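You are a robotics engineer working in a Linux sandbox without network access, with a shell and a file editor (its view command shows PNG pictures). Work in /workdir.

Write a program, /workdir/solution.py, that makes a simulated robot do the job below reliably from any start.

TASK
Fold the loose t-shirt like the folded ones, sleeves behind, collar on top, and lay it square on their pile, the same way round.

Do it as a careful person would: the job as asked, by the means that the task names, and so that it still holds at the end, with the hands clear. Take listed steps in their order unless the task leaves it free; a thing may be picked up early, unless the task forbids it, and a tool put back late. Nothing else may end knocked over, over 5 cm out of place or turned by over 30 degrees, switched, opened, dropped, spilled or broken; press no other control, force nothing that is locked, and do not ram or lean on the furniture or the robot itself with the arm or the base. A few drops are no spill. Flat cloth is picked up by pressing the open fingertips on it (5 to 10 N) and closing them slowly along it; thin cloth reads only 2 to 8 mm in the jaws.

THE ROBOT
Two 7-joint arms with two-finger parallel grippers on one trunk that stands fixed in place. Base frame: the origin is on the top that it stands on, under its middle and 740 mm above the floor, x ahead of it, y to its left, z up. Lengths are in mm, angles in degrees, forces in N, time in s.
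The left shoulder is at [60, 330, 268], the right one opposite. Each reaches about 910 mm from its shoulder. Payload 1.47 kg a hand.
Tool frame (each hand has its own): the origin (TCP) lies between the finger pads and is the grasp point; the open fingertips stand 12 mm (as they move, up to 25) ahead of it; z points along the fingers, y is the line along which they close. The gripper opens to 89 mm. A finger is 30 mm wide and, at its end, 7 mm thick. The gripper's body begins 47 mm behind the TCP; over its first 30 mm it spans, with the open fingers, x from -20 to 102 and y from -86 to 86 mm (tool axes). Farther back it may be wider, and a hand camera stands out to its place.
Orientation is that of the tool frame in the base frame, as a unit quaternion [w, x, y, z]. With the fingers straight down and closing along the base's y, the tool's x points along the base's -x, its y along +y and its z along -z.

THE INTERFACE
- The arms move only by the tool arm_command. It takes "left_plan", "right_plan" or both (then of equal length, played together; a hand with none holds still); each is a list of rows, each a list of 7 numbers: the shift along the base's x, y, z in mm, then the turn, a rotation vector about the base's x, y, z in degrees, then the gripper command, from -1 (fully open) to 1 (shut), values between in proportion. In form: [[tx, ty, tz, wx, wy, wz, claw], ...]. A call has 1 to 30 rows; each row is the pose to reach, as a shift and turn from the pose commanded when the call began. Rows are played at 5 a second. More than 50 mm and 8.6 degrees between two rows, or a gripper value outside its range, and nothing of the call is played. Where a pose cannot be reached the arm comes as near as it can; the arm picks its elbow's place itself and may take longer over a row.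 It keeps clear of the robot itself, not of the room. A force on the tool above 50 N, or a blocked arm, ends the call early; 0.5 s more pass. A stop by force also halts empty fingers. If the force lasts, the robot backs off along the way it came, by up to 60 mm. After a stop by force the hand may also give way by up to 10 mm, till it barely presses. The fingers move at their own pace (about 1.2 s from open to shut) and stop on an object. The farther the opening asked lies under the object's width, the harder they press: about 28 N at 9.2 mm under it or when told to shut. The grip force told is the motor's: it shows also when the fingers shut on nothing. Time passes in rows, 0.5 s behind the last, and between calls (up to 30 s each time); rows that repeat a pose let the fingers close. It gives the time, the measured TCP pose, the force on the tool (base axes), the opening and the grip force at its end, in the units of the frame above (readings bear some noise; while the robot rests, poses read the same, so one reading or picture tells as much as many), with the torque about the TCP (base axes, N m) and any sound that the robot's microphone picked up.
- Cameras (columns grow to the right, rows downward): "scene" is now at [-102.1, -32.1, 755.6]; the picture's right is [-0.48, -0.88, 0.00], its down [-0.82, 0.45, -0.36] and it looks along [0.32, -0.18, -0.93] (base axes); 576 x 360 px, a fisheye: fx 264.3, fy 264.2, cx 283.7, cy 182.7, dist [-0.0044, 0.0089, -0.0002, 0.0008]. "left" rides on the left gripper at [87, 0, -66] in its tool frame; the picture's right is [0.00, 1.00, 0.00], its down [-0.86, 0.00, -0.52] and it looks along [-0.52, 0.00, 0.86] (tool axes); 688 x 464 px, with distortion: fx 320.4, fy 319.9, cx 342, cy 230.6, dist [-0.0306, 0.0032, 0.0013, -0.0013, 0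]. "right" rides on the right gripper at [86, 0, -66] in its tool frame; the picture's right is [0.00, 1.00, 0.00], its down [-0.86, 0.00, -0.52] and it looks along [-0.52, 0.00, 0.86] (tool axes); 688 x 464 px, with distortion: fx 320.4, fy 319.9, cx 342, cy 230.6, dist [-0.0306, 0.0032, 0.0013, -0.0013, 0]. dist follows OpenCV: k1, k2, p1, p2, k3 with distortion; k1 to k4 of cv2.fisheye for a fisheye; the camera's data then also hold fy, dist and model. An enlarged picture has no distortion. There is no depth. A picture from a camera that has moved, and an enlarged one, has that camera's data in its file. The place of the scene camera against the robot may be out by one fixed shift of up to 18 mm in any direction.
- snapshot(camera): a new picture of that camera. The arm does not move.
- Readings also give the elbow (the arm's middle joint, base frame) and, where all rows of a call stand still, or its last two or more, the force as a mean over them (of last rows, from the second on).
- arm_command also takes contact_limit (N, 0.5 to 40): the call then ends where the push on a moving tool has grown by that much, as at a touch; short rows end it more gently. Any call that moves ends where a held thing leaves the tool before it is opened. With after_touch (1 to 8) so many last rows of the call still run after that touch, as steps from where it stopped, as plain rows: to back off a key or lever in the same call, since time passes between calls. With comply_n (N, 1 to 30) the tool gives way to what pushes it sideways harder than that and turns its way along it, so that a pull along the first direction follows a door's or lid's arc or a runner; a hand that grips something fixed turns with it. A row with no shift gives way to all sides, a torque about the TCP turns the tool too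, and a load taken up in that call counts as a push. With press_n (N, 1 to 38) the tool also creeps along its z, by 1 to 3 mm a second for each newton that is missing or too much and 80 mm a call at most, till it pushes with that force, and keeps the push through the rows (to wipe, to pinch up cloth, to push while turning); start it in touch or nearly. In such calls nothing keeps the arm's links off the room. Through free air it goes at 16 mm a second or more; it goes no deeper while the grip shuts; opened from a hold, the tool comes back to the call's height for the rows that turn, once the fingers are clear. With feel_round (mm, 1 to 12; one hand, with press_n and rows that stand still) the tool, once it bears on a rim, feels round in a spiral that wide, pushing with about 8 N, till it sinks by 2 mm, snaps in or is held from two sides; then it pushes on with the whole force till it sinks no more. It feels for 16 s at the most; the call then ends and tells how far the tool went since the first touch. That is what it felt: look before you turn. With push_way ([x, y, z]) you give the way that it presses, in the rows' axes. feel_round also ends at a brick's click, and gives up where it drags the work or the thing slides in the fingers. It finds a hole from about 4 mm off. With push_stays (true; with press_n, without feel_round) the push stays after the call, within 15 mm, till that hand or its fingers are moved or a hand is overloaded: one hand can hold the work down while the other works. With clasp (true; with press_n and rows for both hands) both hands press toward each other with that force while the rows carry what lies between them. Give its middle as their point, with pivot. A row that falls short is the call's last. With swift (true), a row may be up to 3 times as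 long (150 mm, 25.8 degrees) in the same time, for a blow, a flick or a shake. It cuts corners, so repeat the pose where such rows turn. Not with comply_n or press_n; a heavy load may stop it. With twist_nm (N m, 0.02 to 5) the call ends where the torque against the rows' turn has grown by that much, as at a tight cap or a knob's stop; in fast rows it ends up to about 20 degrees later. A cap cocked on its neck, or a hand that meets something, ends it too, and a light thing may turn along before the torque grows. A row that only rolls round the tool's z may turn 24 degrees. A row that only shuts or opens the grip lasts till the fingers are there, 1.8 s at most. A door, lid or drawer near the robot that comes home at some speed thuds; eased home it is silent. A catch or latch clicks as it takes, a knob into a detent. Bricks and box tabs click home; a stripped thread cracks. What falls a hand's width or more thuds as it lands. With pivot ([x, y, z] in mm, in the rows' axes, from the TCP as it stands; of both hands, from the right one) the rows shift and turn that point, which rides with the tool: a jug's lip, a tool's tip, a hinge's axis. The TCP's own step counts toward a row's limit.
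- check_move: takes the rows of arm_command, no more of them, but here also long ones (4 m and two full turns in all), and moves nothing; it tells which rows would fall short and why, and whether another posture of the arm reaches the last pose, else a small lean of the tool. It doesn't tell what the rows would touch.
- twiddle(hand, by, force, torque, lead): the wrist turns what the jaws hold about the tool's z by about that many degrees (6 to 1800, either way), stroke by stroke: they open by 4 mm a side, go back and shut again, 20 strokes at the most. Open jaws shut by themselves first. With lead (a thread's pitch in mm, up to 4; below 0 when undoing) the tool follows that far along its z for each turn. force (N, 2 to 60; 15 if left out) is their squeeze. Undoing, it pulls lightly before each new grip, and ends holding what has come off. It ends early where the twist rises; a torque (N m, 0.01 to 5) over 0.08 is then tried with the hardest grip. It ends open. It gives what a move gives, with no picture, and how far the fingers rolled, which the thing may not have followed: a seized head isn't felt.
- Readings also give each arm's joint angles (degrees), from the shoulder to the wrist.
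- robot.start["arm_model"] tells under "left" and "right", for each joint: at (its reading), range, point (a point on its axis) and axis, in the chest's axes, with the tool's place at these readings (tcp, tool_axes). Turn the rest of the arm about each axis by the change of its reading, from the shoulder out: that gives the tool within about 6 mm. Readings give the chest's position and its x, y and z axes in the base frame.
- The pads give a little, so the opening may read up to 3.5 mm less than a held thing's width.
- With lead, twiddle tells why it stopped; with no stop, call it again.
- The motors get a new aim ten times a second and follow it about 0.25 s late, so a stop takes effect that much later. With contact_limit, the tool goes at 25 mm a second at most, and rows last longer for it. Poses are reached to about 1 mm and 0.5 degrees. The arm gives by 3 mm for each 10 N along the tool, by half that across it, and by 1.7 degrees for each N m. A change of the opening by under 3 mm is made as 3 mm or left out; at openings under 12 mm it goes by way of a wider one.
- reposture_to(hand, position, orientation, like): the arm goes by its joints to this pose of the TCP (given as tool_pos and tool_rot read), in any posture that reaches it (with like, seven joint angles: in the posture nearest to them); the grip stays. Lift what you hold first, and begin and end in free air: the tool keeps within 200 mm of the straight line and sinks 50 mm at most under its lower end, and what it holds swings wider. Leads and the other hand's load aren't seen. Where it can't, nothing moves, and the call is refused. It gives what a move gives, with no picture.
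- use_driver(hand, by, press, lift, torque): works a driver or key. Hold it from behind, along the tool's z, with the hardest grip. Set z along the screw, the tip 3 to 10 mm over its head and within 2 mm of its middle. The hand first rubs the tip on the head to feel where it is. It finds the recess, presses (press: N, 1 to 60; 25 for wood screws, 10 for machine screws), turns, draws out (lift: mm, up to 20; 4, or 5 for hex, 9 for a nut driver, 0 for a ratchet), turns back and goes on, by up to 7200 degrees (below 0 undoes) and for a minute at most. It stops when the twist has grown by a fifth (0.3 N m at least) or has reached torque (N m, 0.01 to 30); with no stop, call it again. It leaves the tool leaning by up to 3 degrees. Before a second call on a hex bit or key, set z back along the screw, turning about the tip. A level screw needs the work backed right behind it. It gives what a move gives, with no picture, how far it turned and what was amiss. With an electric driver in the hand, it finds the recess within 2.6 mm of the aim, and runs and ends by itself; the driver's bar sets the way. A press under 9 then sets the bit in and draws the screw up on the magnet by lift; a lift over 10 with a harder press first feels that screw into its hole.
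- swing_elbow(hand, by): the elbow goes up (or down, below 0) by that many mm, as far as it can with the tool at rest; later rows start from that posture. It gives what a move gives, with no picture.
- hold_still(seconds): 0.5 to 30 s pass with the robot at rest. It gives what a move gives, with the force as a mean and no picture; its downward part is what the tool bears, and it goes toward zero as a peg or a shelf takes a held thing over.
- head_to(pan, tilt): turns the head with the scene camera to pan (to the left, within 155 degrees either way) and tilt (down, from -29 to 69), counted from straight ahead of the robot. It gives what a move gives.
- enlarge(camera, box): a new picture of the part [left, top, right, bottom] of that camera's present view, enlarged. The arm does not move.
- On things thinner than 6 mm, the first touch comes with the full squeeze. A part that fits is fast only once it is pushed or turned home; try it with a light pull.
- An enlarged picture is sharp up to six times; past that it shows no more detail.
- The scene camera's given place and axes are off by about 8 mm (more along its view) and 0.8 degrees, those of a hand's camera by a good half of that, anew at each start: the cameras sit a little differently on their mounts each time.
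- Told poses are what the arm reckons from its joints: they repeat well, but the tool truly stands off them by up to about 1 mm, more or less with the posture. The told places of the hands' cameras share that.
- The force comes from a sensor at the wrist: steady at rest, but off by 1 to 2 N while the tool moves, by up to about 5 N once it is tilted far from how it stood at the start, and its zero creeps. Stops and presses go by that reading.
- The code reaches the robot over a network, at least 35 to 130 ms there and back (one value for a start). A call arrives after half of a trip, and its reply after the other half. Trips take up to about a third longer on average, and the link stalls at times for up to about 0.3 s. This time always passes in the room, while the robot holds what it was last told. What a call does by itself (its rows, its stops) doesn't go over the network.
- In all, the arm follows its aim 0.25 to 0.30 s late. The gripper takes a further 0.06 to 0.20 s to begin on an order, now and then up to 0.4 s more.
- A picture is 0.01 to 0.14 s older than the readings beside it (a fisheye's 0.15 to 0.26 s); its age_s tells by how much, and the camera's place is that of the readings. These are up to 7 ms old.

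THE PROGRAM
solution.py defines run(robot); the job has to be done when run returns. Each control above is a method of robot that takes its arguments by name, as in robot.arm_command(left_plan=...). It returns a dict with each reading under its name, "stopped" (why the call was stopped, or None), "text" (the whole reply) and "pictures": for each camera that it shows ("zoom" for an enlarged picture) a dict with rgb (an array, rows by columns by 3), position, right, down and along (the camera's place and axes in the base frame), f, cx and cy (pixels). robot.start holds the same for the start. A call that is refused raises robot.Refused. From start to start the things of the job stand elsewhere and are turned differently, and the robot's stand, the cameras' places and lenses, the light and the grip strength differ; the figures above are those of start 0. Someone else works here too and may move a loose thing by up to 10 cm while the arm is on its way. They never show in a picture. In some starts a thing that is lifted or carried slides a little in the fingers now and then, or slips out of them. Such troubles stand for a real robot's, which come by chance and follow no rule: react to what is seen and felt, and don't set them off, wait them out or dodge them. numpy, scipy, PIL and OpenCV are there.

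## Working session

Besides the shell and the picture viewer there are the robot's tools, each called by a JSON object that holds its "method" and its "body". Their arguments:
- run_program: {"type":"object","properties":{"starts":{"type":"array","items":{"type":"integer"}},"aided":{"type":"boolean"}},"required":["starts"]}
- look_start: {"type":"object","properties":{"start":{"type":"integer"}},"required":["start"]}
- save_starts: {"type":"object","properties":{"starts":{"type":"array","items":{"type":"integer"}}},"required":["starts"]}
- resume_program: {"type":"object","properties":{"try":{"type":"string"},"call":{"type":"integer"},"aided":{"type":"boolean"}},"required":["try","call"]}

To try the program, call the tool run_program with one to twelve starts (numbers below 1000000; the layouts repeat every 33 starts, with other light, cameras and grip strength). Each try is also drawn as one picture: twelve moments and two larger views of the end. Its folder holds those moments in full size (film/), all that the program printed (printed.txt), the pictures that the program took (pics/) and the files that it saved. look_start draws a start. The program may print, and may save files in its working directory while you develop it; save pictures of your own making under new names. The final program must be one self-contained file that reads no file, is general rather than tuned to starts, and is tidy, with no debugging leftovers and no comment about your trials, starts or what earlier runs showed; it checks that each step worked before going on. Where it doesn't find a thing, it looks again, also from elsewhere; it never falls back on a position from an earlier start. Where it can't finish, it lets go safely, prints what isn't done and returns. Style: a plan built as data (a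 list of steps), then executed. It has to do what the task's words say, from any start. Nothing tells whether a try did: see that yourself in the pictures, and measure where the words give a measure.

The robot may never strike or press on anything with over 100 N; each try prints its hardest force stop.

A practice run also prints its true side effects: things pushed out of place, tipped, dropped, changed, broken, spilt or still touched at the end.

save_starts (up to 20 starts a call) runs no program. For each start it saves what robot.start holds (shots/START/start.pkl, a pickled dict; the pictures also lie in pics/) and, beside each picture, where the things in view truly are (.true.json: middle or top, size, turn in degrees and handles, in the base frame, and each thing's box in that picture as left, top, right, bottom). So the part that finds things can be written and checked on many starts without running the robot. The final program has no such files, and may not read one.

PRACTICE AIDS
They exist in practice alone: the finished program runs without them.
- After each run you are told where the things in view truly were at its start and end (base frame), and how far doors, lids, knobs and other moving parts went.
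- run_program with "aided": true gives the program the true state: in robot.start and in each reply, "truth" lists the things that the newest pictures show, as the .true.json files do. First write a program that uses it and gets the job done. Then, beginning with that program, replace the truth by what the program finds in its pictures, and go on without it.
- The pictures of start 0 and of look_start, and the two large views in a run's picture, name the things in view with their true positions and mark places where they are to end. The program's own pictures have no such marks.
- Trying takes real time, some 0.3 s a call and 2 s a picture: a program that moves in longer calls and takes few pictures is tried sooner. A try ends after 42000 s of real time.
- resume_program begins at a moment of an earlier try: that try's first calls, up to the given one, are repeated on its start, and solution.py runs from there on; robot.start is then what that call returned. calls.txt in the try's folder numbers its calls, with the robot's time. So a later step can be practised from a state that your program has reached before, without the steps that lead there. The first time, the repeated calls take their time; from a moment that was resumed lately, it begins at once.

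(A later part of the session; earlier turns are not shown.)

```bash
cd /workdir; cat src/c_eye.py
```

```text
# ---------------------------------------------------------------- seeing

CELL = 2                 # size of a cell in the maps of the table


class View:
    """A hand camera's picture, with `error` (shift and turn of its mount) taken out."""

    def __init__(self, picture, error=np.zeros(6)):
        self.picture = picture
        axes = np.array([picture["right"], picture["down"], picture["along"]]).T
        self.position = picture["position"] + axes @ error[:3]
        self.axes = axes @ Rotation.from_rotvec(error[3:], degrees=True).as_matrix()

    def colours(self, middle, half, z):
        """The cells of a square round `middle` at height z, and their colours."""
        steps = np.arange(-half, half, CELL)
        cells = middle + np.stack(np.meshgrid(steps, steps, indexing="ij"), axis=-1)
        rays = (np.dstack([cells, np.full(cells.shape[:2], z)]) - self.position) @ self.axes
        x, y = (rays[..., i] / np.maximum(rays[..., 2], 1) for i in (0, 1))
        picture, r2 = self.picture, np.minimum(x * x + y * y, 4)
        k1, k2, p1, p2, k3 = picture.get("dist", np.zeros(5))
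        radial = 1 + r2 * (k1 + r2 * (k2 + r2 * k3))
        columns = picture["f"] * (x * radial + 2 * p1 * x * y + p2 * (r2 + 2 * x * x))
        rows = (picture.get("fy", picture["f"])
                * (y * radial + 2 * p2 * x * y + p1 * (r2 + 2 * y * y)))
        image = cv2.GaussianBlur(np.asarray(picture["rgb"], np.float32), (0, 0), 0.6)
        return cells, cv2.remap(image, np.float32(columns + picture["cx"]),
                                np.float32(rows + picture["cy"]), cv2.INTER_LINEAR)

    def cloth(self, z, middle=None, half=520):
        """Cells at height z, which of them show red cloth, and their colours."""
        cells, colours = self.colours(self.position[:2] if middle is None else middle, half, z)
        red, green, blue = colours.transpose(2, 0, 1)
        mask = ((red - green) / (red + green + 25) > 0.17) & (
            (green - blue) / (green + blue + 25) < 0.2)
        return cells, mask, colours

    def prints(self, z):
        """Frames on the chest prints that lie in full view, heading for the collar."""
        cells, mask, _ = self.cloth(z)
        labels, count = ndimage.label(ndimage.binary_fill_holes(mask) & ~mask)
        found = []
        for label in np.flatnonzero(np.bincount(labels.ravel()) * CELL ** 2 > 1200)[1:]:
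            points = cells[labels == label]
            spread = (points - points.mean(0)) @ [1, 1j]
            if 35 < abs(spread).max() < 75:
                top = np.angle(spread[abs(spread).argmax()], deg=True)
                heading = top + wrap(np.angle((spread ** 3).sum(), deg=True) - 3 * top) / 3
                found.append(Frame(points.mean(0), heading))
        return found

    def piles(self):
        """Frames in the middle of the folded shirts that lie on top."""
        cells, mask, _ = self.cloth(PILE_HEIGHT)
        frames = [mark.shifted(0, PRINT_TO_MIDDLE) for mark in self.prints(PILE_HEIGHT)]
        return [frame for frame in frames if mask[pile_distance(frame, cells) < -12].mean() > 0.7]

    def table_edge(self, middle, heading):
        """How far the table reaches along a base axis, and whether a plain wall follows."""
        cells, mask, colours = (np.rot90(part, -heading // 90)
                                for part in self.cloth(0, np.array(middle), 185))
        shade = np.log(colours + 5)
        shade[ndimage.binary_dilation(mask, iterations=8)] = np.nan
        steps = np.ma.median(np.ma.masked_invalid(shade[4:] - shade[:-4]), axis=1)
        steps = abs(steps.filled(0)).max(1)
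        first = int(np.argmax(steps > min(0.05, 0.9 * steps.max())))
        row = first + int(steps[first:first + 6].argmax()) + 2
        beyond = np.nan_to_num(shade[min(row + 6, len(shade) - 2):row + 26, :, 1])
        beyond = ndimage.uniform_filter1d(beyond, 9, axis=0)
        floor_joints = (ndimage.median_filter(beyond, (1, 11)) - beyond > 0.08).mean()
        return cells[row, 0] @ direction(heading), floor_joints < 0.02


class Eye:
    """Looks straight down with one hand's camera."""

    def __init__(self, arms):
        self.arms, self.hand, self.error = arms, "left", np.zeros(6)

    def snapshot(self, hand):
        picture = self.arms.robot.snapshot(camera=hand)["pictures"][hand]
        return View(picture, self.error * (hand == self.hand))

    def look(self, xy, height=560, yaws=(0,)):
        self.arms.stage({self.hand: [
            Path(xy - 53 * direction(yaw), height - 114, yaw, 19 * direction(yaw), cost=rank)
            for rank, yaw in enumerate(yaws)]})
        return self.snapshot(self.hand)

    def calibrate(self, mark):
        """Finds the camera's error from views of the pile's print from several sides."""
        outward = bearing(mark - BASE[self.hand])
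        sightings = []
        for turn, height, aside in ((0, 520, 130), (0, 300, -90), (110, 330, 70),
                                    (110, 520, -60), (-110, 520, 60), (-110, 330, -70)):
            above = Frame(mark + 40 * direction(outward), outward + turn).at(aside, 0)
            try:
                view = self.look(above, height, [outward + turn * share for share in (1, 0.7)])
            except Trouble:
                continue
            sightings += [(view.picture, ([*seen.origin, PILE_HEIGHT] - view.position) @ view.axes)
                          for seen in view.prints(PILE_HEIGHT) if norm(seen.origin - mark) < 30]

        def misfit(unknown):
            parts = [unknown[:3] / 4, unknown[3:6] / 0.35, (unknown[6:] - mark) / 10]
            for picture, ray in sightings:
                view = View(picture, unknown[:6])
                ray = view.axes @ ray
                hit = view.position + ray * (PILE_HEIGHT - view.position[2]) / ray[2]
                parts.append(hit[:2] - unknown[6:])
            return np.concatenate(parts)

        self.error = least_squares(misfit, np.r_[self.error, mark], loss="soft_l1").x[:6]


class Shape:
    """The outline, at height z, of the largest piece of cloth apart from `pile`."""

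    def __init__(self, view, pile, table_end, z):
        cells, mask, colours = view.cloth(z)
        loose = mask & (cells[..., 0] < table_end + 60)
        if pile is not None:
            above = (view.position[2] - PILE_HEIGHT) / (view.position[2] - z)
            on_top = view.position[:2] + (cells - view.position[:2]) * above
            loose &= np.minimum(pile_distance(pile, cells), pile_distance(pile, on_top)) > 10
        labels, count = ndimage.label(ndimage.binary_opening(loose))
        sizes = np.bincount(labels.ravel(), minlength=2)[1:] * CELL ** 2
        if sizes.max() < 4000:
            raise Trouble("the loose shirt is not in view")
        shirt = ndimage.binary_fill_holes(labels == sizes.argmax() + 1)
        white = shirt & ~mask & (colours[..., 1] > 1.5 * np.median(colours[shirt][:, 1]))
        self.view, self.points = view, cells[shirt]
        self.middle = self.points.mean(0)
        self.face_up = white.sum() * CELL ** 2 > 600
        self.whole = colours[ndimage.binary_dilation(shirt, iterations=3)].any(axis=1).all()

    def end(self, heading):
        """A frame on the part that reaches farthest in a direction."""
        reach = self.points @ direction(heading)
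        return Frame(self.points[reach > reach.max() - 8].mean(0), heading)

    def tips(self):
        """Frames on the parts that stick out, heading outward; long, broad ones first."""
        points, tips = self.points, []
        for _ in range(3):
            far = points[norm(points - self.middle).argmax()]
            tips.append(Frame(far, bearing(far - self.middle)))
            points = points[(points - self.middle) @ tips[-1].along
                            < 0.7 * norm(points - self.middle)]
        return sorted(tips, key=lambda tip: -norm(tip.origin - self.middle)
                      * (norm(self.points - tip.origin) < 25).sum() ** 0.4)

    def box(self, headings):
        """The smallest rectangle round nearly all of it: middle, width and length."""
        boxes = []
        for heading in headings:
            frame = Frame(self.middle, heading)
            low, high = np.percentile(frame.local(self.points), [2, 98], axis=1)
            boxes.append((frame.shifted(*(low + high) / 2), *(high - low) / 0.96))
        return min(boxes, key=lambda box: box[1] * box[2])

    def hem(self):
        """Frames in both corners of the hem, heading inward, if it lies open; else None."""
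        best, best_fill = None, 0.9
        for heading in range(-180, 180, 3):
            across, along = Frame(self.middle, heading).local(self.points)
            depth = along - along.min()
            band, behind = across[abs(depth - 37) < 25], across[abs(depth - 95) < 15]
            fill = len(band) * CELL ** 2 / (50 * (np.ptp(band) + CELL))
            near = self.points[depth < 62]
            corners = [Frame(near[(near @ direction(heading + turn)).argmin()], heading + turn)
                       for turn in (-45, 45)]
            if (fill > best_fill and len(behind) and np.ptp(behind) > HEM_WIDTH - 8
                    and abs(np.ptp(band) - HEM_WIDTH) < 35
                    and abs(norm(corners[0].origin - corners[1].origin) - HEM_WIDTH) < 27):
                best, best_fill = corners, fill
        return best

    def body(self, rough):
        """The shirt's frame, at its hem and heading for the neck, and its length."""
        across, along = rough.local(self.points)
        start = np.percentile(along[abs(across) < 80], 0.5)
        band = across[(along > start + 40) & (along < start + 120)]
        hem = rough.at(band.mean(), start)
        collar = []
        for side in (1, -1):
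            half = (side * across > 0) & (side * across < 85)
            if not half.any():
                raise Undone("the shirt is not where it was laid")
            collar.append(self.points[half & (along > along[half].max() - 6)].mean(0))
        neck = np.mean(collar, axis=0)
        return Frame(hem, bearing(neck - hem)), norm(neck - hem) + 4

    def edge(self, frame, side, first, last):
        """How far out one side lies, in bands of 20 mm along the frame."""
        across, along = frame.local(self.points)
        return np.array([np.max(side * across[abs(along - middle) < 10], initial=0)
                         for middle in range(first, last + 1, 20)])
```

```bash
cd /workdir; cat src/d_moves.py
```

```text
# ---------------------------------------------------------------- moves
# Each function gives {hand: paths}: the ways in which one move can be made.

def shared_out(pair):
    """The ways in which the hands can share two frames without crossing."""
    return [dict(zip(SIDE, (one, other))) for one, other in (pair, pair[::-1])
            if one.origin[1] > other.origin[1] - 60]


def drawing_out(hand, tip, surface, tail):
    """Lifts the shirt by a tip and lays it out in a line, from `tail` to that frame's right."""
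    paths = []
    for yaw, tilt, reach in product((0, 180, 40, -40, 140, -140), (0, 15, -15, 28), (0, 30)):
        lean = reach * direction(bearing(tail.origin - BASE[hand]))
        skew = wrap(2 * yaw) / 2
        path = pinch_path(tip.at(0, -20), tip.heading + yaw, tilt * direction(tip.heading + skew),
                          surface, cost=abs(skew) / 9 + abs(tilt) / 5 + reach / 30)
        path.to(tip.at(0, -70), surface + 170, lean=(0, 0))
        path.to(tail.at(-10, 0), 455, wrap(tail.heading - tip.heading), lean)
        paths.append(path.to(tail.at(40, 0), 405).to(tail.at(-395, 0), 16, lean=(0, 0)).release())
    return {hand: paths}


TAUT_KEY = SHUT_KEY + 2  # the key of a stretching path toward which the cloth is pulled taut


def stretching(tips, site, table_end):
    """Hangs the shirt between two tips and lays it down with its lower edge open."""
    span = np.clip(norm(tips["left"].origin - tips["right"].origin) - 60, 210, 400)
    far = min(table_end - 45, 450) - site.origin[0]
    options = {hand: [] for hand in SIDE}
    for (hand, side), yaw, stoop in product(SIDE.items(), (0, 180, 35, -35), (0, 25)):
        tip, out = tips[hand], side * 235
        path = pinch_path(tip.at(0, -13), tip.heading + yaw, surface=2.5,
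                          cost=stoop / 25 + 3 * (yaw % 180 > 0))
        path.to(site.at(side * span / 2, 380 - site.origin[0]), 355,
                wrap(site.heading + side * 90 - tip.heading))
        path.to(site.at(out, 380 - site.origin[0]), pace=4.5)
        path.to(site.at(out, far - 240), 335, lean=-stoop * site.along)
        path.to(site.at(out, far - 20), 130, lean=(0, 0))
        options[hand].append(path.to(site.at(out, far), 25).release())
    return options


def laying_flat(corners, site, table_end, walled):
    """Lifts the shirt by the corners of its hem and draws it flat, collar trailing.

    Where there is no wall, it is drawn in over the table's edge.
    """
    turn = wrap(site.heading + 90 - bearing(corners["left"].origin - corners["right"].origin))
    end = (table_end - site.origin[0]) / site.along[0]
    if walled:
        way = [(end - 55, 435, 25), (end - 65, 395, 25), (355, 365, 10), (130, 125, -10)]
    else:
        way = [(end + 50, 395, 15), (end + 50, 175, 0), (end - 60, 55, 0)]
    options = {hand: [] for hand in SIDE}
    for (hand, side), yaw, tilt in product(SIDE.items(), (90, -90, 60, -60, 120, -120), (0, 15, -15)):
        corner = corners[hand]
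        path = pinch_path(corner.at(0, 18), corner.heading + yaw,
                          tilt * direction(corner.heading + yaw),
                          cost=abs(tilt) / 5 + abs(abs(yaw) - 90) / 7)
        path.to(site.at(side * 138, 260), 425, turn, (0, 0))
        for along, z, lean in way:
            path.to(site.at(side * 139, along), z, lean=lean * site.along)
        path.to(site.at(side * 140, 24), 15, lean=-22 * site.along)
        options[hand].append(path.release(10 * site.along))
    return options


def side_grips(body, side, half_width):
    """Pinch paths at one side's sleeve and hem, each with its place on the shirt."""
    for hand, hand_side in SIDE.items():
        across, along = (170, 335) if hand_side == side else (half_width - 16, 35)
        for flip, tilt in product((0, 180), (0, -12, 12, -20)):
            yield hand, across, along, pinch_path(
                body.at(side * across, along), body.heading + flip, tilt * body.along,
                cost=abs(tilt) / 5)


def folding_side(body, side, half_width):
    """Folds one side of the shirt, with its sleeve, on to the back."""
    options = {hand: [] for hand in SIDE}
    for hand, across, along, path in side_grips(body, side, half_width):
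        target = PILE_WIDTH + (TUNE["sleeve"] if along > 200 else TUNE["hem"]) - across
        path.arc(body.at(side * target, along), 13, 0.44 * (across - target), 8)
        options[hand].append(path.release())
    return options


def turning_over(body, side):
    """Lifts the flat shirt by one side and lays it down on its other face."""
    options = {hand: [] for hand in SIDE}
    for hand, across, along, path in side_grips(body, side, HEM_WIDTH / 2):
        for out, z in ((0, 380), (30, 345), (-2 * across, 16)):
            path.to(body.at(side * (across + out), along + 40), z)
        options[hand].append(path.release())
    return options


def folding_half(body, length, pull, cost):
    """Folds the shoulders down to the hem, after drawing the shirt along by `pull`."""
    grip = length - TUNE["grip"]
    options = {hand: [] for hand in SIDE}
    for (hand, side), skew, stoop in product(SIDE.items(), (0, 15), (0, 15)):
        outward = body.heading + side * (90 - skew)
        path = pinch_path(body.at(side * TUNE["across"], grip), outward, -4 * direction(outward),
                          surface=1, gap=TUNE["hgap"], cost=cost + skew / 8 + stoop / 5)
        out = side * (TUNE["across"] + TUNE["apart"])
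        path.to(body.at(out, grip + pull), 25, pace=25)
        path.arc(body.at(out, pull + TUNE["land"]), TUNE["hz"], 130, 12, -stoop * body.along)
        options[hand].append(path.release(-TUNE["away"] * body.along, TUNE["wipe"]))
    return options


def spinning(packet, goal):
    """For each hand: sets the spread fingertips on the packet and turns it to `goal`."""
    paths = []
    for yaw, laps in product((0, 180, 90, -90), (0, 1)):
        touch = 8 - 13 * (TUNE["spingap"] > 80)
        path = Path(packet.at(0, TUNE["spinat"]), HOVER, packet.heading + yaw, gap=TUNE["spingap"],
                    cost=2 * (yaw % 180 > 0))
        path.to(z=touch + 10).to(z=touch, rows=2)
        turn = (goal.heading - packet.heading) % 360 - 360 * laps
        for share in np.arange(1, 13) / 12:
            place = Frame(packet.origin + share * (goal.origin - packet.origin),
                          packet.heading + share * turn)
            path.to(place.at(0, TUNE["spinat"]), turn=turn / 12)
        paths.append(path.to(z=HOVER))
    return [{hand: paths} for hand in SIDE]


def carrying(fold, surface, target, top, stoop, recline):
    """Hangs the packet from the ends of its folded edge and lays it down, collar first.

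    `fold` and `target` lie in the middle of that edge, at heights `surface` and `top`,
    and head for the collar. The fingers point that way by `stoop` as the packet touches
    down, and by `recline` at the end.
    """
    turn, high = wrap(target.heading - fold.heading), PILE_HEIGHT + 255
    lifted, entry = fold.shifted(0, 60), target.shifted(0, PILE_LENGTH + TUNE["slip"])
    over = target.shifted(0, PILE_LENGTH / 2)
    way = [(lifted, surface + 170, 0), (lifted, high, 0)]
    way += [(Frame(lifted.origin + share * (over.origin - lifted.origin),
                   fold.heading + share * turn), high, 0) for share in (1 / 3, 2 / 3, 1)]
    way += [(entry, top + 245, stoop), (entry, top + 215, stoop),
            (target.shifted(0, PILE_LENGTH - 60), top + 175, stoop),
            (target.shifted(0, TUNE["stop"]), top + TUNE["drop"], recline)]
    options = {hand: [] for hand in SIDE}
    tilts = (4, 4), (15, 15), (-8, -8), (4, 25), (15, 38), (4, -15)
    lags = (0, 0.6) if abs(turn) > 10 else (0,)
    for (hand, side), (tilt, later), lag in product(fold.sides(), tilts, lags):
        path = pinch_path(fold.at(side * TUNE["cacross"], TUNE["inset"]), fold.heading + side * 90,
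                          -side * tilt * fold.across, surface + 4, gap=TUNE["gap"],
                          cost=abs(tilt - 4) / 8 + abs(later - tilt) / 12 + lag * abs(turn) / 10 + stoop / 60 + abs(TUNE["recline"] - recline) / 25)
        heading = fold.heading
        for (place, z, lean), slant in zip(way, np.interp(range(9), (1, 4), (tilt, later))):
            path.to(place.at(side * (TUNE["cacross"] + TUNE["capart"]), 0), z, (1 - lag) * wrap(place.heading - heading),
                    lean * place.along - side * slant * place.across, pace=25)
            heading = place.heading
        options[hand].append(path.release(-max(recline, 15) * target.along, TUNE["cwipe"]))
    return options


def carries(fold, surface, goal, top):
    """All ways to carry the packet so that its middle comes to lie on `goal`."""
    target = goal.shifted(0, -PILE_LENGTH / 2)
    return [carrying(fold, surface, target, top, *leans) for leans in TUNE["leans"]]


def sliding(pile, goal):
    """For each hand: pushes the pile at its foot, along the axis that leads to `goal`."""
    way = goal.origin - pile.origin
    heading = pile.heading + 90 * round((bearing(way) - pile.heading) / 90)
    distance = way @ direction(heading)
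    face = -(PILE_LENGTH if abs(direction(heading) @ pile.along) > 0.7 else PILE_WIDTH) / 2
    paths = []
    for flip, tilt, aside in product((0, 180), (28, 20, 10, 0), (0, 30, -30)):
        push = Frame(pile.origin, heading).shifted(aside, 0)
        behind = face - 15 + 0.26 * tilt
        path = Path(push.at(0, behind - 20), HOVER + PILE_HEIGHT, heading + flip,
                    tilt * push.along, cost=(28 - tilt) / 9 + abs(aside) / 7)
        path.to(z=50).to(z=0.27 * tilt - 8, pace=20)
        path.to(push.at(0, behind + distance), pace=14).to(push.at(0, behind + distance - 20))
        paths.append(path.to(z=HOVER + PILE_HEIGHT))
    return [{hand: paths} for hand in SIDE]


# ---------------------------------------------------------------- room to work

def folding_site(pile, table_end, walled):
    """The best place for the flat shirt beside the pile: (cost, frame at its hem)."""
    along = np.array([0, 60, 120, 180, 220, 250, 300, 360, 430])[:, None]
    across = np.outer([175] * 5 + [225] * 3 + [130], np.linspace(-1, 1, 8))
    best = Frame((np.clip(table_end - (510 if walled else 420), 55, 115), 0), 0)
    sites = [(np.inf, None)]
    for on, aside, turn in product((0, 20), range(-60, 61, 15), (0, -5, 5)):
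        site = Frame(best.at(aside, on), turn)
        if pile_distance(pile, site.at(across, along)).min() > 12:
            elbow_room = min(norm(site.at(side * 140, 25) - BASE[hand])
                             for hand, side in SIDE.items())
            sites.append(((aside / 30) ** 2 + (turn / 5) ** 2 + on / 15
                          + shortfall(elbow_room, 185, 10), site))
    return min(sites, key=lambda entry: entry[0])


def packet_place(site, table_end, walled):
    """Where the packet is best carried from; it then heads about as the pile does."""
    if walled:
        return Frame((table_end - 175, site.origin[1]), 0)
    return Frame((min(table_end - 175, 285), site.origin[1]), 180)


def make_room(pile, table_end, table_side, walled):
    """Sites to fold at, best first, each with the places that the pile is slid through."""
    ahead = np.sign(pile.along[0])
    aside = np.sign(pile.across[1] * pile.origin[1])
    bases = np.array(list(BASE.values()))
    plans = []
    for forward, sideways in product((0, *range(40, 281, 30)),
                                     (0, *range(30, 300, 20), *range(-30, -280, -20))):
        between = pile.shifted(0, ahead * forward)
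        place = between.shifted(aside * sideways, 0)
        stops = [between] * (forward != 0) + [place] * (sideways != 0)
        passing = [pile_distance(frame, bases).min() - BASE_RADIUS for frame in (
            [pile.shifted(0, ahead * forward * share) for share in np.linspace(0, 1, 6)]
            + [between.shifted(aside * sideways * share, 0) for share in np.linspace(0, 1, 8)])]
        if stops and (min(passing) < min(15, passing[0] - 2) or any(
                (abs(pile_corners(stop)) > (table_end + (-20 if walled else 30), table_side + 25)).any() for stop in stops)):
            continue
        grips = [(hand, place.at(side * 76, along * PILE_LENGTH / 2))
                 for hand, side in place.sides() for along in (1, -1)]
        own = [norm(grip - BASE[hand]) for hand, grip in grips]
        other = [norm(grip - BASE[OTHER[hand]]) for hand, grip in grips]
        awkward = (shortfall(min(own), 150, 30) + shortfall(min(other), 190, 30)
                   + shortfall(-max(own), -740, 35))
        if awkward < 12:
            cost, site = folding_site(place, table_end, walled)
            plans.append((cost + awkward + 1.5 * len(stops) + (forward + abs(sideways)) / 150
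                          + shortfall(passing[-1], 50, 35), site, stops))
    return [(site, stops) for _, site, stops in sorted(plans, key=lambda plan: plan[0]) if site]


def drawing_line(piles, table_end, walled):
    """Where the tail of the drawn-out shirt should lie, to keep it off all of `piles`."""
    lines = []
    for x, y in product(range(250, int(table_end) - (150 if walled else 100), 20), range(-110, 311, 20)):
        tail = Frame((x, y), 0)
        line = tail.at(np.linspace(0, -400, 12), -25)
        room = min(pile_distance(pile, line).min() for pile in piles)
        reach = min(norm(line - base).min() for base in BASE.values())
        lines.append((abs(x - 330) / 40 + abs(y - 150) / 100 + shortfall(room, 130, 15)
                      + shortfall(reach, 300, 15), tail))
    return min(lines, key=lambda line: line[0])[1]
```

```bash
cd /workdir; cat src/e_job.py
```

```text
# ---------------------------------------------------------------- the job

class Job:
    """The steps of the job, and what they have found out so far."""

    def __init__(self, robot):
        self.arms = Arms(robot)
        self.eye = Eye(self.arms)
        self.table_end, self.walled = None, False
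        self.pile = None         # where the pile is now
        self.ahead = []          # places that it has yet to be slid through
        self.behind = []         # places that it has been slid from
        self.site = None         # where the shirt is folded
        self.body = None         # where it has come to lie there
        self.print_to_fold = None
        self.seen = None         # the shirt's shape, as long as nothing has touched it

    # Looking and handling.

    def shape(self, near=None, z=6):
        """Finds the loose shirt, looking from other places if need be."""
        if self.seen is not None:
            return self.seen
        near = self.site.at(0, 215) if near is None else near
        for place in (near, (330, -200), (330, 200), (200, 0)):
            for _ in range(2):
                reachable = SIDE[self.eye.hand] * np.clip(SIDE[self.eye.hand] * place[1], -90, 420)
                try:
                    view = self.eye.look(np.array([np.clip(place[0], 240, 430), reachable]))
                    self.seen = Shape(view, self.pile, self.table_end, z)
                except Trouble:
                    break
                if self.seen.whole:
                    return self.seen
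                place = self.seen.middle
        if self.seen is None:
            raise Trouble("the loose shirt is not to be seen")
        return self.seen

    def handle(self, *alternatives, taut=False):
        """Pinches the shirt and makes a move with it. If it slips, it is laid back."""
        self.seen = None
        paths = self.arms.stage(*alternatives)
        self.arms.pinch(paths)
        try:
            if taut:
                self.arms.play(paths, SHUT_KEY + 1, TAUT_KEY - 1)
                self.arms.pull_taut(paths, TAUT_KEY)
            self.arms.play(paths, (TAUT_KEY if taut else SHUT_KEY) + 1)
        except Trouble:
            self.arms.put_back(paths)
            raise

    def look_at_pile(self):
        outward = bearing(self.pile.origin - BASE[self.eye.hand])
        return self.eye.look(self.pile.origin, 440, outward + np.array([0, 60, -60, 120, -120]))

    def measure_pile(self):
        piles = self.look_at_pile().piles()
        piles = [pile for pile in piles if norm(pile.origin - self.pile.origin) < 130]
        if not piles:
            raise Trouble("the pile is not to be seen")
        self.pile = piles[0]

    def measure_full_pile(self):
        outline = Shape(self.look_at_pile(), None, self.table_end, PILE_HEIGHT + 6)
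        self.pile, _, _ = outline.box(self.pile.heading + np.arange(-30, 31))

    def slide_pile(self, goal):
        self.arms.play(self.arms.stage(*sliding(self.pile, goal)))
        self.pile = goal

    def difficulty(self, site, stops):
        """The cost of the hardest move if the pile is slid through `stops`."""
        places = [self.pile, *stops]
        hem = {hand: Frame(site.at(side * HEM_WIDTH / 2, 130), -side * 45)
               for hand, side in SIDE.items()}
        fold = packet_place(site, self.table_end, self.walled).shifted(0, -PILE_LENGTH / 2)
        moves = [sliding(*slide) for slide in (*zip(places, stops), *zip(stops, places))]
        moves += [[laying_flat(hem, site, self.table_end, self.walled)],
                  carries(fold, 0, places[-1], PILE_HEIGHT)]
        return max(self.arms.cost(*move) for move in moves)

    # The steps.

    def find_pile(self):
        for (x, y), hand in product(((300, 200), (240, 500), (110, 560), (400, 330)), SIDE):
            self.eye.hand = hand
            place = np.array([x, SIDE[hand] * y])
            piles = self.eye.look(place, yaws=(0, 60 * SIDE[hand])).piles()
            if piles:
                self.pile = piles[0]
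                self.eye.hand = "left" if self.pile.origin[1] > 0 else "right"
                return
        raise Trouble("the pile is not to be seen")

    def survey(self):
        ahead = np.array([575, 80 * SIDE[self.eye.hand]])
        view = self.eye.look(ahead - (105, 0))
        self.table_end, self.walled = view.table_edge(ahead, 0)
        self.arms.walls = (-np.inf, self.table_end - 10) if self.walled else (REAR, np.inf)
        self.eye.calibrate(self.pile.at(0, -PRINT_TO_MIDDLE))
        self.table_end, _ = View(view.picture, self.eye.error).table_edge(ahead, 0)
        self.measure_pile()

    def choose_site(self):
        side = SIDE[self.eye.hand]
        view = self.eye.look(np.array([350, 480 * side]))
        table_side, _ = view.table_edge((300, 565 * side), 90 * side)
        table_side = max(table_side, abs(pile_corners(self.pile)[:, 1]).max())
        plans = []
        for site, stops in make_room(self.pile, self.table_end, table_side, self.walled)[:15]:
            plans.append((self.difficulty(site, stops), site, stops))
            if plans[-1][0] < WORST_COST / 2:
                break
        if not plans:
            raise Trouble("there is no room to fold the shirt")
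        _, self.site, self.ahead = min(plans, key=lambda plan: plan[0])

    def draw_out(self):
        self.draw(self.shape().tips(), 2)

    def draw(self, tips, surface):
        """Lays the shirt out in a line, by the first of the tips that can be reached."""
        tail = drawing_line([self.pile, *self.ahead], self.table_end, self.walled)
        for tip in tips:
            try:
                self.handle(*(drawing_out(hand, tip, surface, tail) for hand in SIDE))
            except NoWay:
                continue
            self.shape(tail.at(-200, 0))
            return
        raise NoWay("the shirt is out of reach")

    def clear_site(self):
        while self.ahead:
            start = self.pile
            self.slide_pile(self.ahead[0])
            self.measure_pile()
            self.behind.append(start)
            self.ahead.pop(0)
            self.seen = None

    def lies_flat(self, shape, allowance):
        self.body, length = shape.body(self.site)
        wanted = min(SHIRT_LENGTH - 6, self.table_end + 15 - self.body.origin[0]) - allowance
        sides = [shape.edge(self.body, side, 40, 340).min() for side in (1, -1)]
        return length > wanted and min(sides) > 135

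    def next_tips(self, shape, hem, stretches):
        """The two parts that are the likeliest to be the sleeves; None on a close heap."""
        if hem:
            return [shape.end(hem[0].heading + 45 + turn) for turn in (90, -90)]
        if stretches:
            lowest = shape.end(self.site.heading + 180)
            ends = sorted((shape.end(self.site.heading + turn) for turn in (90, -90)),
                          key=lambda end: -norm(end.origin - lowest.origin))
            return [lowest, ends[stretches % 4 == 0]]
        line, width, length = shape.box(range(45, 136, 5))
        if max(width, length) < 330:
            return None
        return [shape.end(line.heading + 90 * (width > length) + turn) for turn in (0, 180)]

    def spread(self):
        """Works toward a flat shirt with the move that suits how it lies."""
        laid, stretches = False, 0
        for moves in range(20):
            shape = self.shape()
            hem = shape.hem()
            flat = hem and laid and self.lies_flat(shape, moves)
            tips = self.next_tips(shape, hem, stretches)
            if flat and not shape.face_up:
                return
            try:
                if flat:
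                    self.handle(turning_over(self.body, 1), turning_over(self.body, -1))
                    laid, stretches = False, 0
                elif hem and not laid:
                    self.handle(*(laying_flat(corners, self.site, self.table_end, self.walled)
                                  for corners in shared_out(hem)))
                    laid, stretches = True, 0
                elif tips:
                    self.handle(*(stretching(pair, self.site, self.table_end)
                                  for pair in shared_out(tips)), taut=True)
                    laid, stretches = False, stretches + 1
                else:
                    raise NoWay("the heap is too close for two hands")
            except NoWay:
                self.draw(shape.tips(), 2)
                laid, stretches = False, 0
        raise Undone("the shirt will not lie flat")

    def fold_side(self, side):
        shape = self.shape()
        left_edge = HEM_WIDTH / 2 + 5 if side > 0 else PILE_WIDTH / 2 + 2
        self.body = self.body.shifted(shape.edge(self.body, 1, 40, 200).mean() - left_edge, 0)
        half_width = shape.edge(self.body, side, 40, 60).mean()
        if abs(half_width - HEM_WIDTH / 2) > 30 or side > 0 and not shape.hem():
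            raise Undone("the shirt no longer lies flat")
        self.handle(folding_side(self.body, side, half_width))
        if abs(self.shape(z=12).edge(self.body, side, 30, 370) - PILE_WIDTH / 2).max() > 25:
            raise Undone("the side is not folded straight")

    def fold_half(self):
        shape = self.shape(z=12)
        if not shape.face_up:
            body, length = shape.body(self.body)
            if length < SHIRT_LENGTH - 35:
                raise Undone("the folded sides no longer lie flat")
            wanted = min(self.table_end - 60, 400) - body.at(0, length / 2 - 10)[0]
            self.handle(*(folding_half(body, length, pull, cost)
                          for cost, pull in enumerate(np.linspace(max(wanted, 10), 10, 4))))
        self.packet()

    def packet(self):
        """Checks the folded shirt on the table; gives its middle and its folded edge."""
        shape = self.shape(z=15)
        for mark in shape.view.prints(20):
            middle, width, length = shape.box(mark.heading + np.arange(-30, 31))
            across, along = middle.local(mark.origin)
            if (max(abs(width - PILE_WIDTH), abs(length - PILE_LENGTH)) < 26 and abs(across) < 20
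                    and abs(length / 2 - along - PRINT_TO_COLLAR) < 17
                    and abs(wrap(mark.heading - middle.heading)) < 15):
                self.print_to_fold = along + length / 2
                return middle, middle.shifted(0, -length / 2)
        raise Undone("the folded shirt does not match the pile")

    def turn_round(self):
        goal = packet_place(self.site, self.table_end, self.walled)
        for _ in range(3):
            middle, _ = self.packet()
            if abs(wrap(middle.heading - goal.heading)) < 20:
                return
            self.seen = None
            paths = self.arms.stage(*spinning(middle, goal))
            self.arms.press(paths, TUNE["spinf"])
            self.arms.play(paths, SHUT_KEY)
        raise Trouble("the folded shirt does not turn")

    def stack(self):
        _, fold = self.packet()
        self.measure_pile()
        self.handle(*carries(fold, 0, self.pile, PILE_HEIGHT))

    def inspect(self):
        """Checks the shirt on the pile, and takes it down again unless it lies square."""
        outline = Shape(self.look_at_pile(), None, self.table_end, PILE_HEIGHT + 6)
        overhang = pile_distance(self.pile, outline.points).max()
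        for mark in outline.view.prints(PILE_HEIGHT + 18):
            fold = mark.shifted(0, -self.print_to_fold)
            offset = self.pile.local(fold.at(0, PILE_LENGTH / 2))
            skew = wrap(mark.heading - self.pile.heading)
            self.note = overhang, offset, skew
            if overhang < 25 and np.abs(offset).max() < 22 and abs(skew) < 12:
                return
            if overhang < 110:
                place = packet_place(self.site, self.table_end, self.walled)
                self.handle(*carries(fold, PILE_HEIGHT, place, 0))
                raise Askew("the shirt did not lie square on the pile")
        self.draw([Frame(self.pile.origin, heading) for heading in (0, 90, -90)], PILE_HEIGHT + 8)
        raise Undone("the shirt came unfolded on the pile")

    def restore_pile(self):
        for _ in range(6):
            if not self.behind:
                return
            self.slide_pile(self.behind[-1])
            self.measure_full_pile()
            if norm(self.pile.origin - self.behind[-1].origin) < (40 if self.behind[1:] else 25):
                self.behind.pop()
        raise Trouble("the pile is not back in its place")

    def withdraw(self):
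        self.arms.park()


PLAN = [
    ("find the pile", Job.find_pile, ()),
    ("measure the table and the pile", Job.survey, ()),
    ("choose where to fold", Job.choose_site, ()),
    ("draw the heap out", Job.draw_out, ()),
    ("make room to fold", Job.clear_site, ()),
    ("spread the shirt out face down", Job.spread, ()),
    ("fold the left side in", Job.fold_side, (1,)),
    ("fold the right side in", Job.fold_side, (-1,)),
    ("fold the shoulders to the hem", Job.fold_half, ()),
    ("turn the shirt the pile's way round", Job.turn_round, ()),
    ("lay the shirt on the pile", Job.stack, ()),
    ("check that it lies square", Job.inspect, ()),
    ("put the pile back", Job.restore_pile, ()),
    ("take the hands away", Job.withdraw, ()),
]
RESUME_AT = {Undone: Job.spread, Askew: Job.stack}
SETBACKS = 12


def run(robot):
    job, step = Job(robot), 0
    for _ in range(SETBACKS):
        try:
            while step < len(PLAN):
                _, action, arguments = PLAN[step]
                action(job, *arguments)
                step += 1
            print("The shirt is folded and lies on the pile.")
            return
        except (Trouble, robot.Refused) as trouble:
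            print(f"Setback while trying to {PLAN[step][0]}: {trouble}.")
            if type(trouble) in RESUME_AT:
                step = [action for _, action, _ in PLAN].index(RESUME_AT[type(trouble)])
        try:
            job.arms.let_go()
        except (Trouble, robot.Refused) as trouble:
            print(f"Setback while letting go: {trouble}.")
    print("Not done:", "; ".join(name for name, _, _ in PLAN[step:]) + ".")
```

```bash
cd /workdir; cat dev/hook.py dev/h_which.py dev/h_var.py dev/build.sh dev/mock.py dev/all.sh dev/sub.py; ls; ls dev; ls runs 2>/dev/null | tail -30
```

```text
# ================================================================ development hooks
import time as _time, traceback as _tb, sys as _sys, builtins as _bi
np.set_printoptions(precision=1, suppress=True, linewidth=250)
_LOG = open('log.txt', 'w'); _T0 = _time.time(); G = dict(n=0, truth={}, t=0, maps=0, job=None)
def log(*a): _bi.print(*a, file=_LOG, flush=True)
def print(*a): log('PRINT', *a); _bi.print(*a)
class _R:
    def __init__(s, r): s._r = r; s.start = r.start; s.Refused = r.Refused; s.note(r.start)
    def note(s, o):
        for t in o.get('truth', []):
            if 'neck' in t: G['truth']['tee'] = t
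            elif 'folded' in t['name']: G['truth']['top' if t['centre'][2] > 20 else 'low'] = t
    def __getattr__(s, name):
        def f(**k):
            t = _time.time(); G['n'] += 1
            if name == 'reposture_to' and t - _T0 > G.get('limit', 4200): raise _Stop
            try: o = getattr(s._r, name)(**k)
            except s.Refused as e: log(f"  #{G['n']} {name} REFUSED", str(e)[:200]); raise
            s.note(o); G['t'] = o.get('time', G['t'])
            hs = [h for h in SIDE if h + '_plan' in k or k.get('hand') == h]
            if hs: log(f"  #{G['n']} {name[:4]} r{_time.time()-t:.0f} t{G['t']}", *[f"{h[0]}{np.round(o[h+'_tool_pos']).astype(int).tolist()} F{o[h+'_force']} g{o[h+'_finger_gap']} q{np.round(o[h+'_joint angles']).astype(int).tolist()}".replace(', ', ',') for h in hs],
                       *(['DQ%.0f' % abs(np.subtract(k['like'], o[hs[0] + '_joint angles'])).max()] if 'like' in k and abs(np.subtract(k['like'], o[hs[0] + '_joint angles'])).max() > 6 else []), ('STOP ' + o['stopped'][:120]) if o.get('stopped') else '')
            return o
        return f
def _wrapm(cls, name, after=None, before=None):
    old = getattr(cls, name)
    def new(self, *a, **k):
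        if before: before(self, *a, **k)
        r = old(self, *a, **k)
        if after: after(self, r, *a, **k)
        return r
    setattr(cls, name, new)
Frame.__repr__ = lambda f: f"F({f.origin[0]:.1f},{f.origin[1]:.1f},{f.heading:.1f})"
def _ch(self, r, *a):
    who = [f.name for f in _tb.extract_stack()[:-2] if f.name not in ('new', 'run', 'stage', 'grip', 'handle', '<module>', '<genexpr>', '_step')][-2:]
    log(' plan', *who, 'NONE' if not r else f"cost {r[0][0]:.1f} " + ' '.join(f"{h[0]}:pc{r[0][1][h].path.cost:.1f},sw{np.degrees(r[0][1][h].swing):.0f},k{np.round(r[0][1][h].path.keys[0][:6]).astype(int).tolist()}" for h in r[0][2]))
_wrapm(Arms, 'choices', _ch)
def savemap(view, tag, z, mid=(300, 0), half=330, pts=None):
    cells, col = view.colours(np.array(mid, float), half, z)
    im = np.clip(col * 200 / max(np.percentile(col, 85), 30), 0, 255).astype(np.uint8)[::-1, ::-1, ::-1].copy()
    if pts is not None:
        m = np.zeros(im.shape[:2], np.uint8); ij = ((cells[-1, -1] - pts) / CELL).round().astype(int); ok = ((ij >= 0) & (ij < len(m))).all(1); m[ij[ok, 0], ij[ok, 1]] = 1
        m = cv2.morphologyEx(m, cv2.MORPH_CLOSE, np.ones((2, 2)))
        cv2.drawContours(im, cv2.findContours(m, cv2.RETR_EXTERNAL, cv2.CHAIN_APPROX_NONE)[0], -1, (0, 255, 0), 1)
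    G['maps'] += 1; cv2.imwrite(f"m{G['maps']:02d}_{G['n']}_{tag}.png", im)
def _sh(self, r, view, pile, end, z):
    t = G['truth'].get('tee')
    log(f" SHAPE m{G['maps']+1} #{G['n']} mid{self.middle} area{len(self.points)*4} up{self.face_up} whole{self.whole}", t and (np.array(t['own_corners']).astype(int).tolist(), t['neck'], t['lies_open'], t['top_z']))
    savemap(view, G.get('step', ''), z, (300, np.clip(self.middle[1], -150, 150)), pts=self.points)
    import pickle; pickle.dump((vars(view), pile and (pile.origin, pile.heading), end, z, t), open(f"m{G['maps']:02d}.pkl", 'wb'))
_wrapm(Shape, '__init__', _sh)
def true_pile():
    t = G['truth'].get('top'); return t and Frame(t['centre'][:2], t['yaw'] + 90)
def _mp(self, r):
    t = true_pile(); log(' PILE', self.pile, t and f"err {np.array(t.local(self.pile.origin))} {wrap(self.pile.heading-t.heading):.1f}")
_wrapm(Job, 'measure_pile', _mp)
class _Stop(Exception): pass
def _mk(name, f):
    def _step(job, *a):
        G['job'] = job; G['step'] = f.__name__
        if f.__name__ == G.get('stop'): raise _Stop
        log(f"STEP {name} #{G['n']} t{G['t']} real{_time.time()-_T0:.0f}"); f(job, *a)
        log(' STATE', dict(hand=job.eye.hand, error=job.eye.error.round(2).tolist(), **{k: v for k, v in vars(job).items() if k not in ('arms', 'eye', 'seen')}))
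    _step.__name__ = f.__name__
    return _step
_run = run
def run(robot):
    r = _R(robot)
    if 'setup' in globals(): setup(r)
    for i, (n, f, a) in enumerate(PLAN):
        PLAN[i] = (n, _mk(n, f), a)
        RESUME_AT.update({k: PLAN[i][1] for k, v in RESUME_AT.items() if v is f})
    try: _run(r)
    except _Stop: pass
    except Exception: log(_tb.format_exc()); _bi.print(_tb.format_exc()[-400:])
    log(f"END t{G['t']} real{_time.time()-_T0:.0f}", G['truth'])
_wrapm(View, 'table_edge', lambda s, r, m, h: (log(' EDGE', h, r), G.get('edges') and savemap(s, f'edge{h}_{r[0]:.0f}', 0, m, 185)))
STARTS= {3: [388.1, 53.3, 310.9, -31.2, 68.8], 23: [370.5, 511.4, 325.7, -0.3, 66.4], 33: [377.0, 105.5, 302.3, 7.0, 66.4], 8: [396.0, 504.2, 277.0, -8.6, 68.8], 5: [461.4, 368.4, 358.4, 9.3, 68.8], 17: [377.2, 103.7, 363.2, 18.8, 68.8], 26: [462.2, 16.7, 353.0, -33.9, 58.7], 27: [390.9, -23.1, 358.1, -56.0, 68.8], 63: [344.1, 308.8, 351.0, 3.8, 58.1], 21: [372.5, 484.4, 302.2, -4.4, 59.8], 9: [405.5, 495.9, 309.4, 49.2, 48.9], 2: [462.8, -5.7, 287.9, -8.9, 68.8], 70: [521.5, 323.7, 262.5, 39.5, 68.8], 57: [426.9, 179.6, 295.0, 25.1, 66.5], 90: [417.2, 198.5, 320.0, -20.1, 68.8], 11: [319.0, -27.8, 365.1, -1.3, 55.2], 13: [385.3, 512.0, 286.7, 35.7, 68.8], 6: [454.0, -89.3, 296.9, -35.6, 48.2], 14: [501.2, 35.2, 345.0, -19.0, 60.8], 85: [467.6, 440.0, 276.0, 48.3, 55.6], 19: [354.8, 296.4, 323.2, 19.7, 61.3], 29: [457.8, -65.9, 235.3, -2.8, 41.1], 30: [356.5, 337.7, 324.1, 25.9, 58.7], 49: [458.0, 308.3, 271.1, 48.6, 53.2], 24: [351.1, 175.5, 335.1, -5.3, 51.7], 67: [340.1, 314.0, 342.4, 16.9, 49.0], 52: [477.1, 458.3, 262.3, -23.2, 68.8], 66: [458.8, 58.9, 351.0, -45.1, 50.7], 7: [462.5, -14.6, 257.3, -32.3, 51.1], 0: [380.6, 94.6, 343.0, -29.0, 68.8], 31: [462.4, -17.5, 321.8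, -28.3, 57.8], 22: [462.4, 17.3, 275.4, 24.5, 68.8], 96: [373.1, 406.1, 361.6, 32.9, 66.9], 20: [398.0, 414.2, 354.5, 39.8, 68.8], 10: [377.0, 268.5, 315.3, 39.9, 47.3], 18: [410.6, 212.7, 296.9, -24.7, 68.8], 15: [376.8, 518.5, 365.2, 28.3, 56.7], 32: [318.7, -28.3, 365.0, -51.9, 68.8], 37: [318.4, 228.1, 364.7, 11.3, 53.2], 12: [395.7, 504.5, 298.0, 16.0, 58.2], 16: [421.2, 328.5, 303.0, 10.4, 46.0], 4: [357.0, 294.4, 337.1, 14.4, 65.0], 1: [434.5, 477.9, 342.8, -17.6, 46.7], 28: [454.3, -88.7, 298.6, -31.7, 68.8], 82: [403.5, 226.3, 269.7, 4.1, 47.6], 34: [427.2, 389.2, 264.6, 25.6, 68.8]}
def which(robot):
    v=np.array(robot.start['left_tool_pos']+robot.start['head pan, tilt']); return min(STARTS,key=lambda k:np.abs(v-STARTS[k]).sum())
def setup(r):
    s=which(r)
    if s in (10,): TUNE.update(spinat=-60)
    if s in (7,): TUNE.update(spinf=8)
    log('TUNE',s,TUNE); G['limit']=4500
#!/bin/bash
# build.sh [hook file] : writes solution.py, and dev/sol.py without hooks
cd /workdir/src; cat a_head.py tune.py b_arms.py c_eye.py d_moves.py e_job.py > ../dev/sol.py; cp ../dev/sol.py ../solution.py
for f in "$@"; do cat ../dev/$f >> ../solution.py; done; python3 -m py_compile ../solution.py
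import sys,pickle,time,os
from sol import *; import sol
from lay import *
from why import why
V=float(os.environ.get('V',1e9))
np.set_printoptions(precision=0,suppress=True,linewidth=200)
class Mock:
    class Refused(Exception): pass
    def __init__(s,st): s.start=pickle.load(open(f'/workdir/shots/{st}/start.pkl','rb'))
def best(A,*alts):
    r=A.choices(*alts); return r[0] if r else (np.inf,{},[])
def park(A):
    for h,c in best(A,{})[1].items(): A.reading[h+'_joint angles']=np.degrees(c.start)
P=lambda f:'(%.0f,%.0f)'%tuple(f.origin)
def test(st,only=None):
    T=truth(st); J=Job(Mock(st)); A=J.arms; pile=J.pile=Frame(T['top']['centre'][:2],T['top']['yaw']+90); walled=J.walled=pile.along[0]>0; end=J.table_end=EDGE[st]
    if walled: A.walls=(-np.inf,end-10)
    class Vw:
        def table_edge(s,*a): return SIDES.get(st,max(480,abs(pile_corners(pile)[:,1]).max()+10)),0
    J.eye.look=lambda *a:Vw(); park(A); t0=time.time()
    try: J.choose_site()
    except Trouble as e: print(st,P(pile),e,f'{time.time()-t0:.0f}s'); return
    site,stops=J.site,J.ahead
    out=[f"{st:2d} {P(pile)}{pile.heading%360:.0f}>{''.join(map(P,stops))} site{P(site)}{site.heading:.0f} {time.time()-t0:.0f}s"]
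    def rec(n,*alts):
        if only and n not in only: return
        c,ch,w=best(A,*alts); x=''
        if c>30 and V<1e9:
            sol.WORST_COST=1000; c,ch,w=best(A,*alts); sol.WORST_COST=30
        for h in w: x+=h[0]*(len(w)==1)+(f'/{ch[h].path.cost:.1f}' if ch[h].path.cost>1 else '')+'s'*int(np.isfinite(ch[h].swing))
        if c>6: out.append(f'{n}:{c:.0f}{x}'+('!!!' if c>30 else ''))
        if c>V and ch: out.append('\n'+why(A,ch)+'\n')
    c=np.array(T['tee']['centre'][:2]); a=np.array(T['tee']['own_corners'][3][:2]); tip=Frame(a,bearing(a-c)).shifted(0,30)
    tail=drawing_line([pile,*stops],end,walled); out.append(f'tail{P(tail)}')
    rec('draw',*(drawing_out(h,tip,2,tail) for h in SIDE))
    Q=[pile,*stops]
    for a,b in list(zip(Q,Q[1:]))+list(zip(Q[::-1],Q[::-1][1:])): rec('push',*sliding(a,b))
    rec('str',stretching({'left':Frame(tail.at(0,-80),100),'right':Frame(tail.at(-410,0),-80)},site,end))
    rec('lay',laying_flat({h:Frame((min(end-45,450)-230,site.origin[1]+s*152),-s*45) for h,s in SIDE.items()},site,end,walled))
    for s in(1,-1): rec('side',folding_side(site,s,152))
    rec('half',*(folding_half(site,436,p,c) for c,p in enumerate(np.linspace(min(end-60,400)-site.origin[0]-208,10,4)))); rec('turn',turning_over(site,1),turning_over(site,-1))
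    if walled: rec('spin',*spinning(Frame(site.at(0,120),180),packet_place(site,end,walled)))
    rec('carry',*carries(packet_place(site,end,walled).shifted(0,-114),0,Q[-1],42))
    print(*out,flush=True)
if __name__=='__main__':
    only=[a for a in sys.argv[1:] if not a.isdigit()]
    for st in [int(a) for a in sys.argv[1:] if a.isdigit()] or sorted(EDGE): test(st,only)
#!/bin/bash
cd /workdir/dev; bash build.sh
export OMP_NUM_THREADS=1 OPENBLAS_NUM_THREADS=1
python3 mock.py 0 1 2 3 4 5 6 7 8 9 10 11 12 13 14 15 "$@" > m1.txt & python3 mock.py 16 17 18 19 20 21 22 23 24 26 27 28 29 30 31 32 "$@" > m2.txt; wait; cat m1.txt m2.txt
def sub(fn,*pairs):
    fn='/workdir/'+fn; s=open(fn).read()
    for p in pairs:
        if len(p)==2:
            assert s.count(p[0])==1,(fn,p[0],s.count(p[0])); s=s.replace(*p)
        else:
            a=s.index(p[0]); b=s.index(p[1],a) if p[1] else len(s); s=s[:a]+p[2]+s[b:]
    open(fn,'w').write(s)
__pycache__
dev
pics
runs
shots
solution.py
src
start0
view
all.sh
base0.py
base1.py
build.sh
dbg.py
ev.py
exp6.py
exp7.py
exp8.py
fin.py
geo.py
h_see.py
h_var.py
h_which.py
hook.py
iktest.py
lay.py
m1.txt
m2.txt
maps.py
mock.py
mont.py
mont0.py
mont1.py
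nth.sh
pre1.py
pre2.py
rl.py
sides.py
sol.py
sub.py
tops.py
which.py
why.py
zoom.py
016_start28
016_start3
016_start30
016_start5
016_start7
016_start9
017_start0
017_start1
017_start10
017_start16
017_start17
017_start18
017_start22
017_start24
017_start3
017_start4
017_start5
017_start6
018_start10
018_start11
018_start15
018_start17
018_start21
018_start24
018_start27
018_start30
018_start4
018_start5
018_start7
018_start9
```

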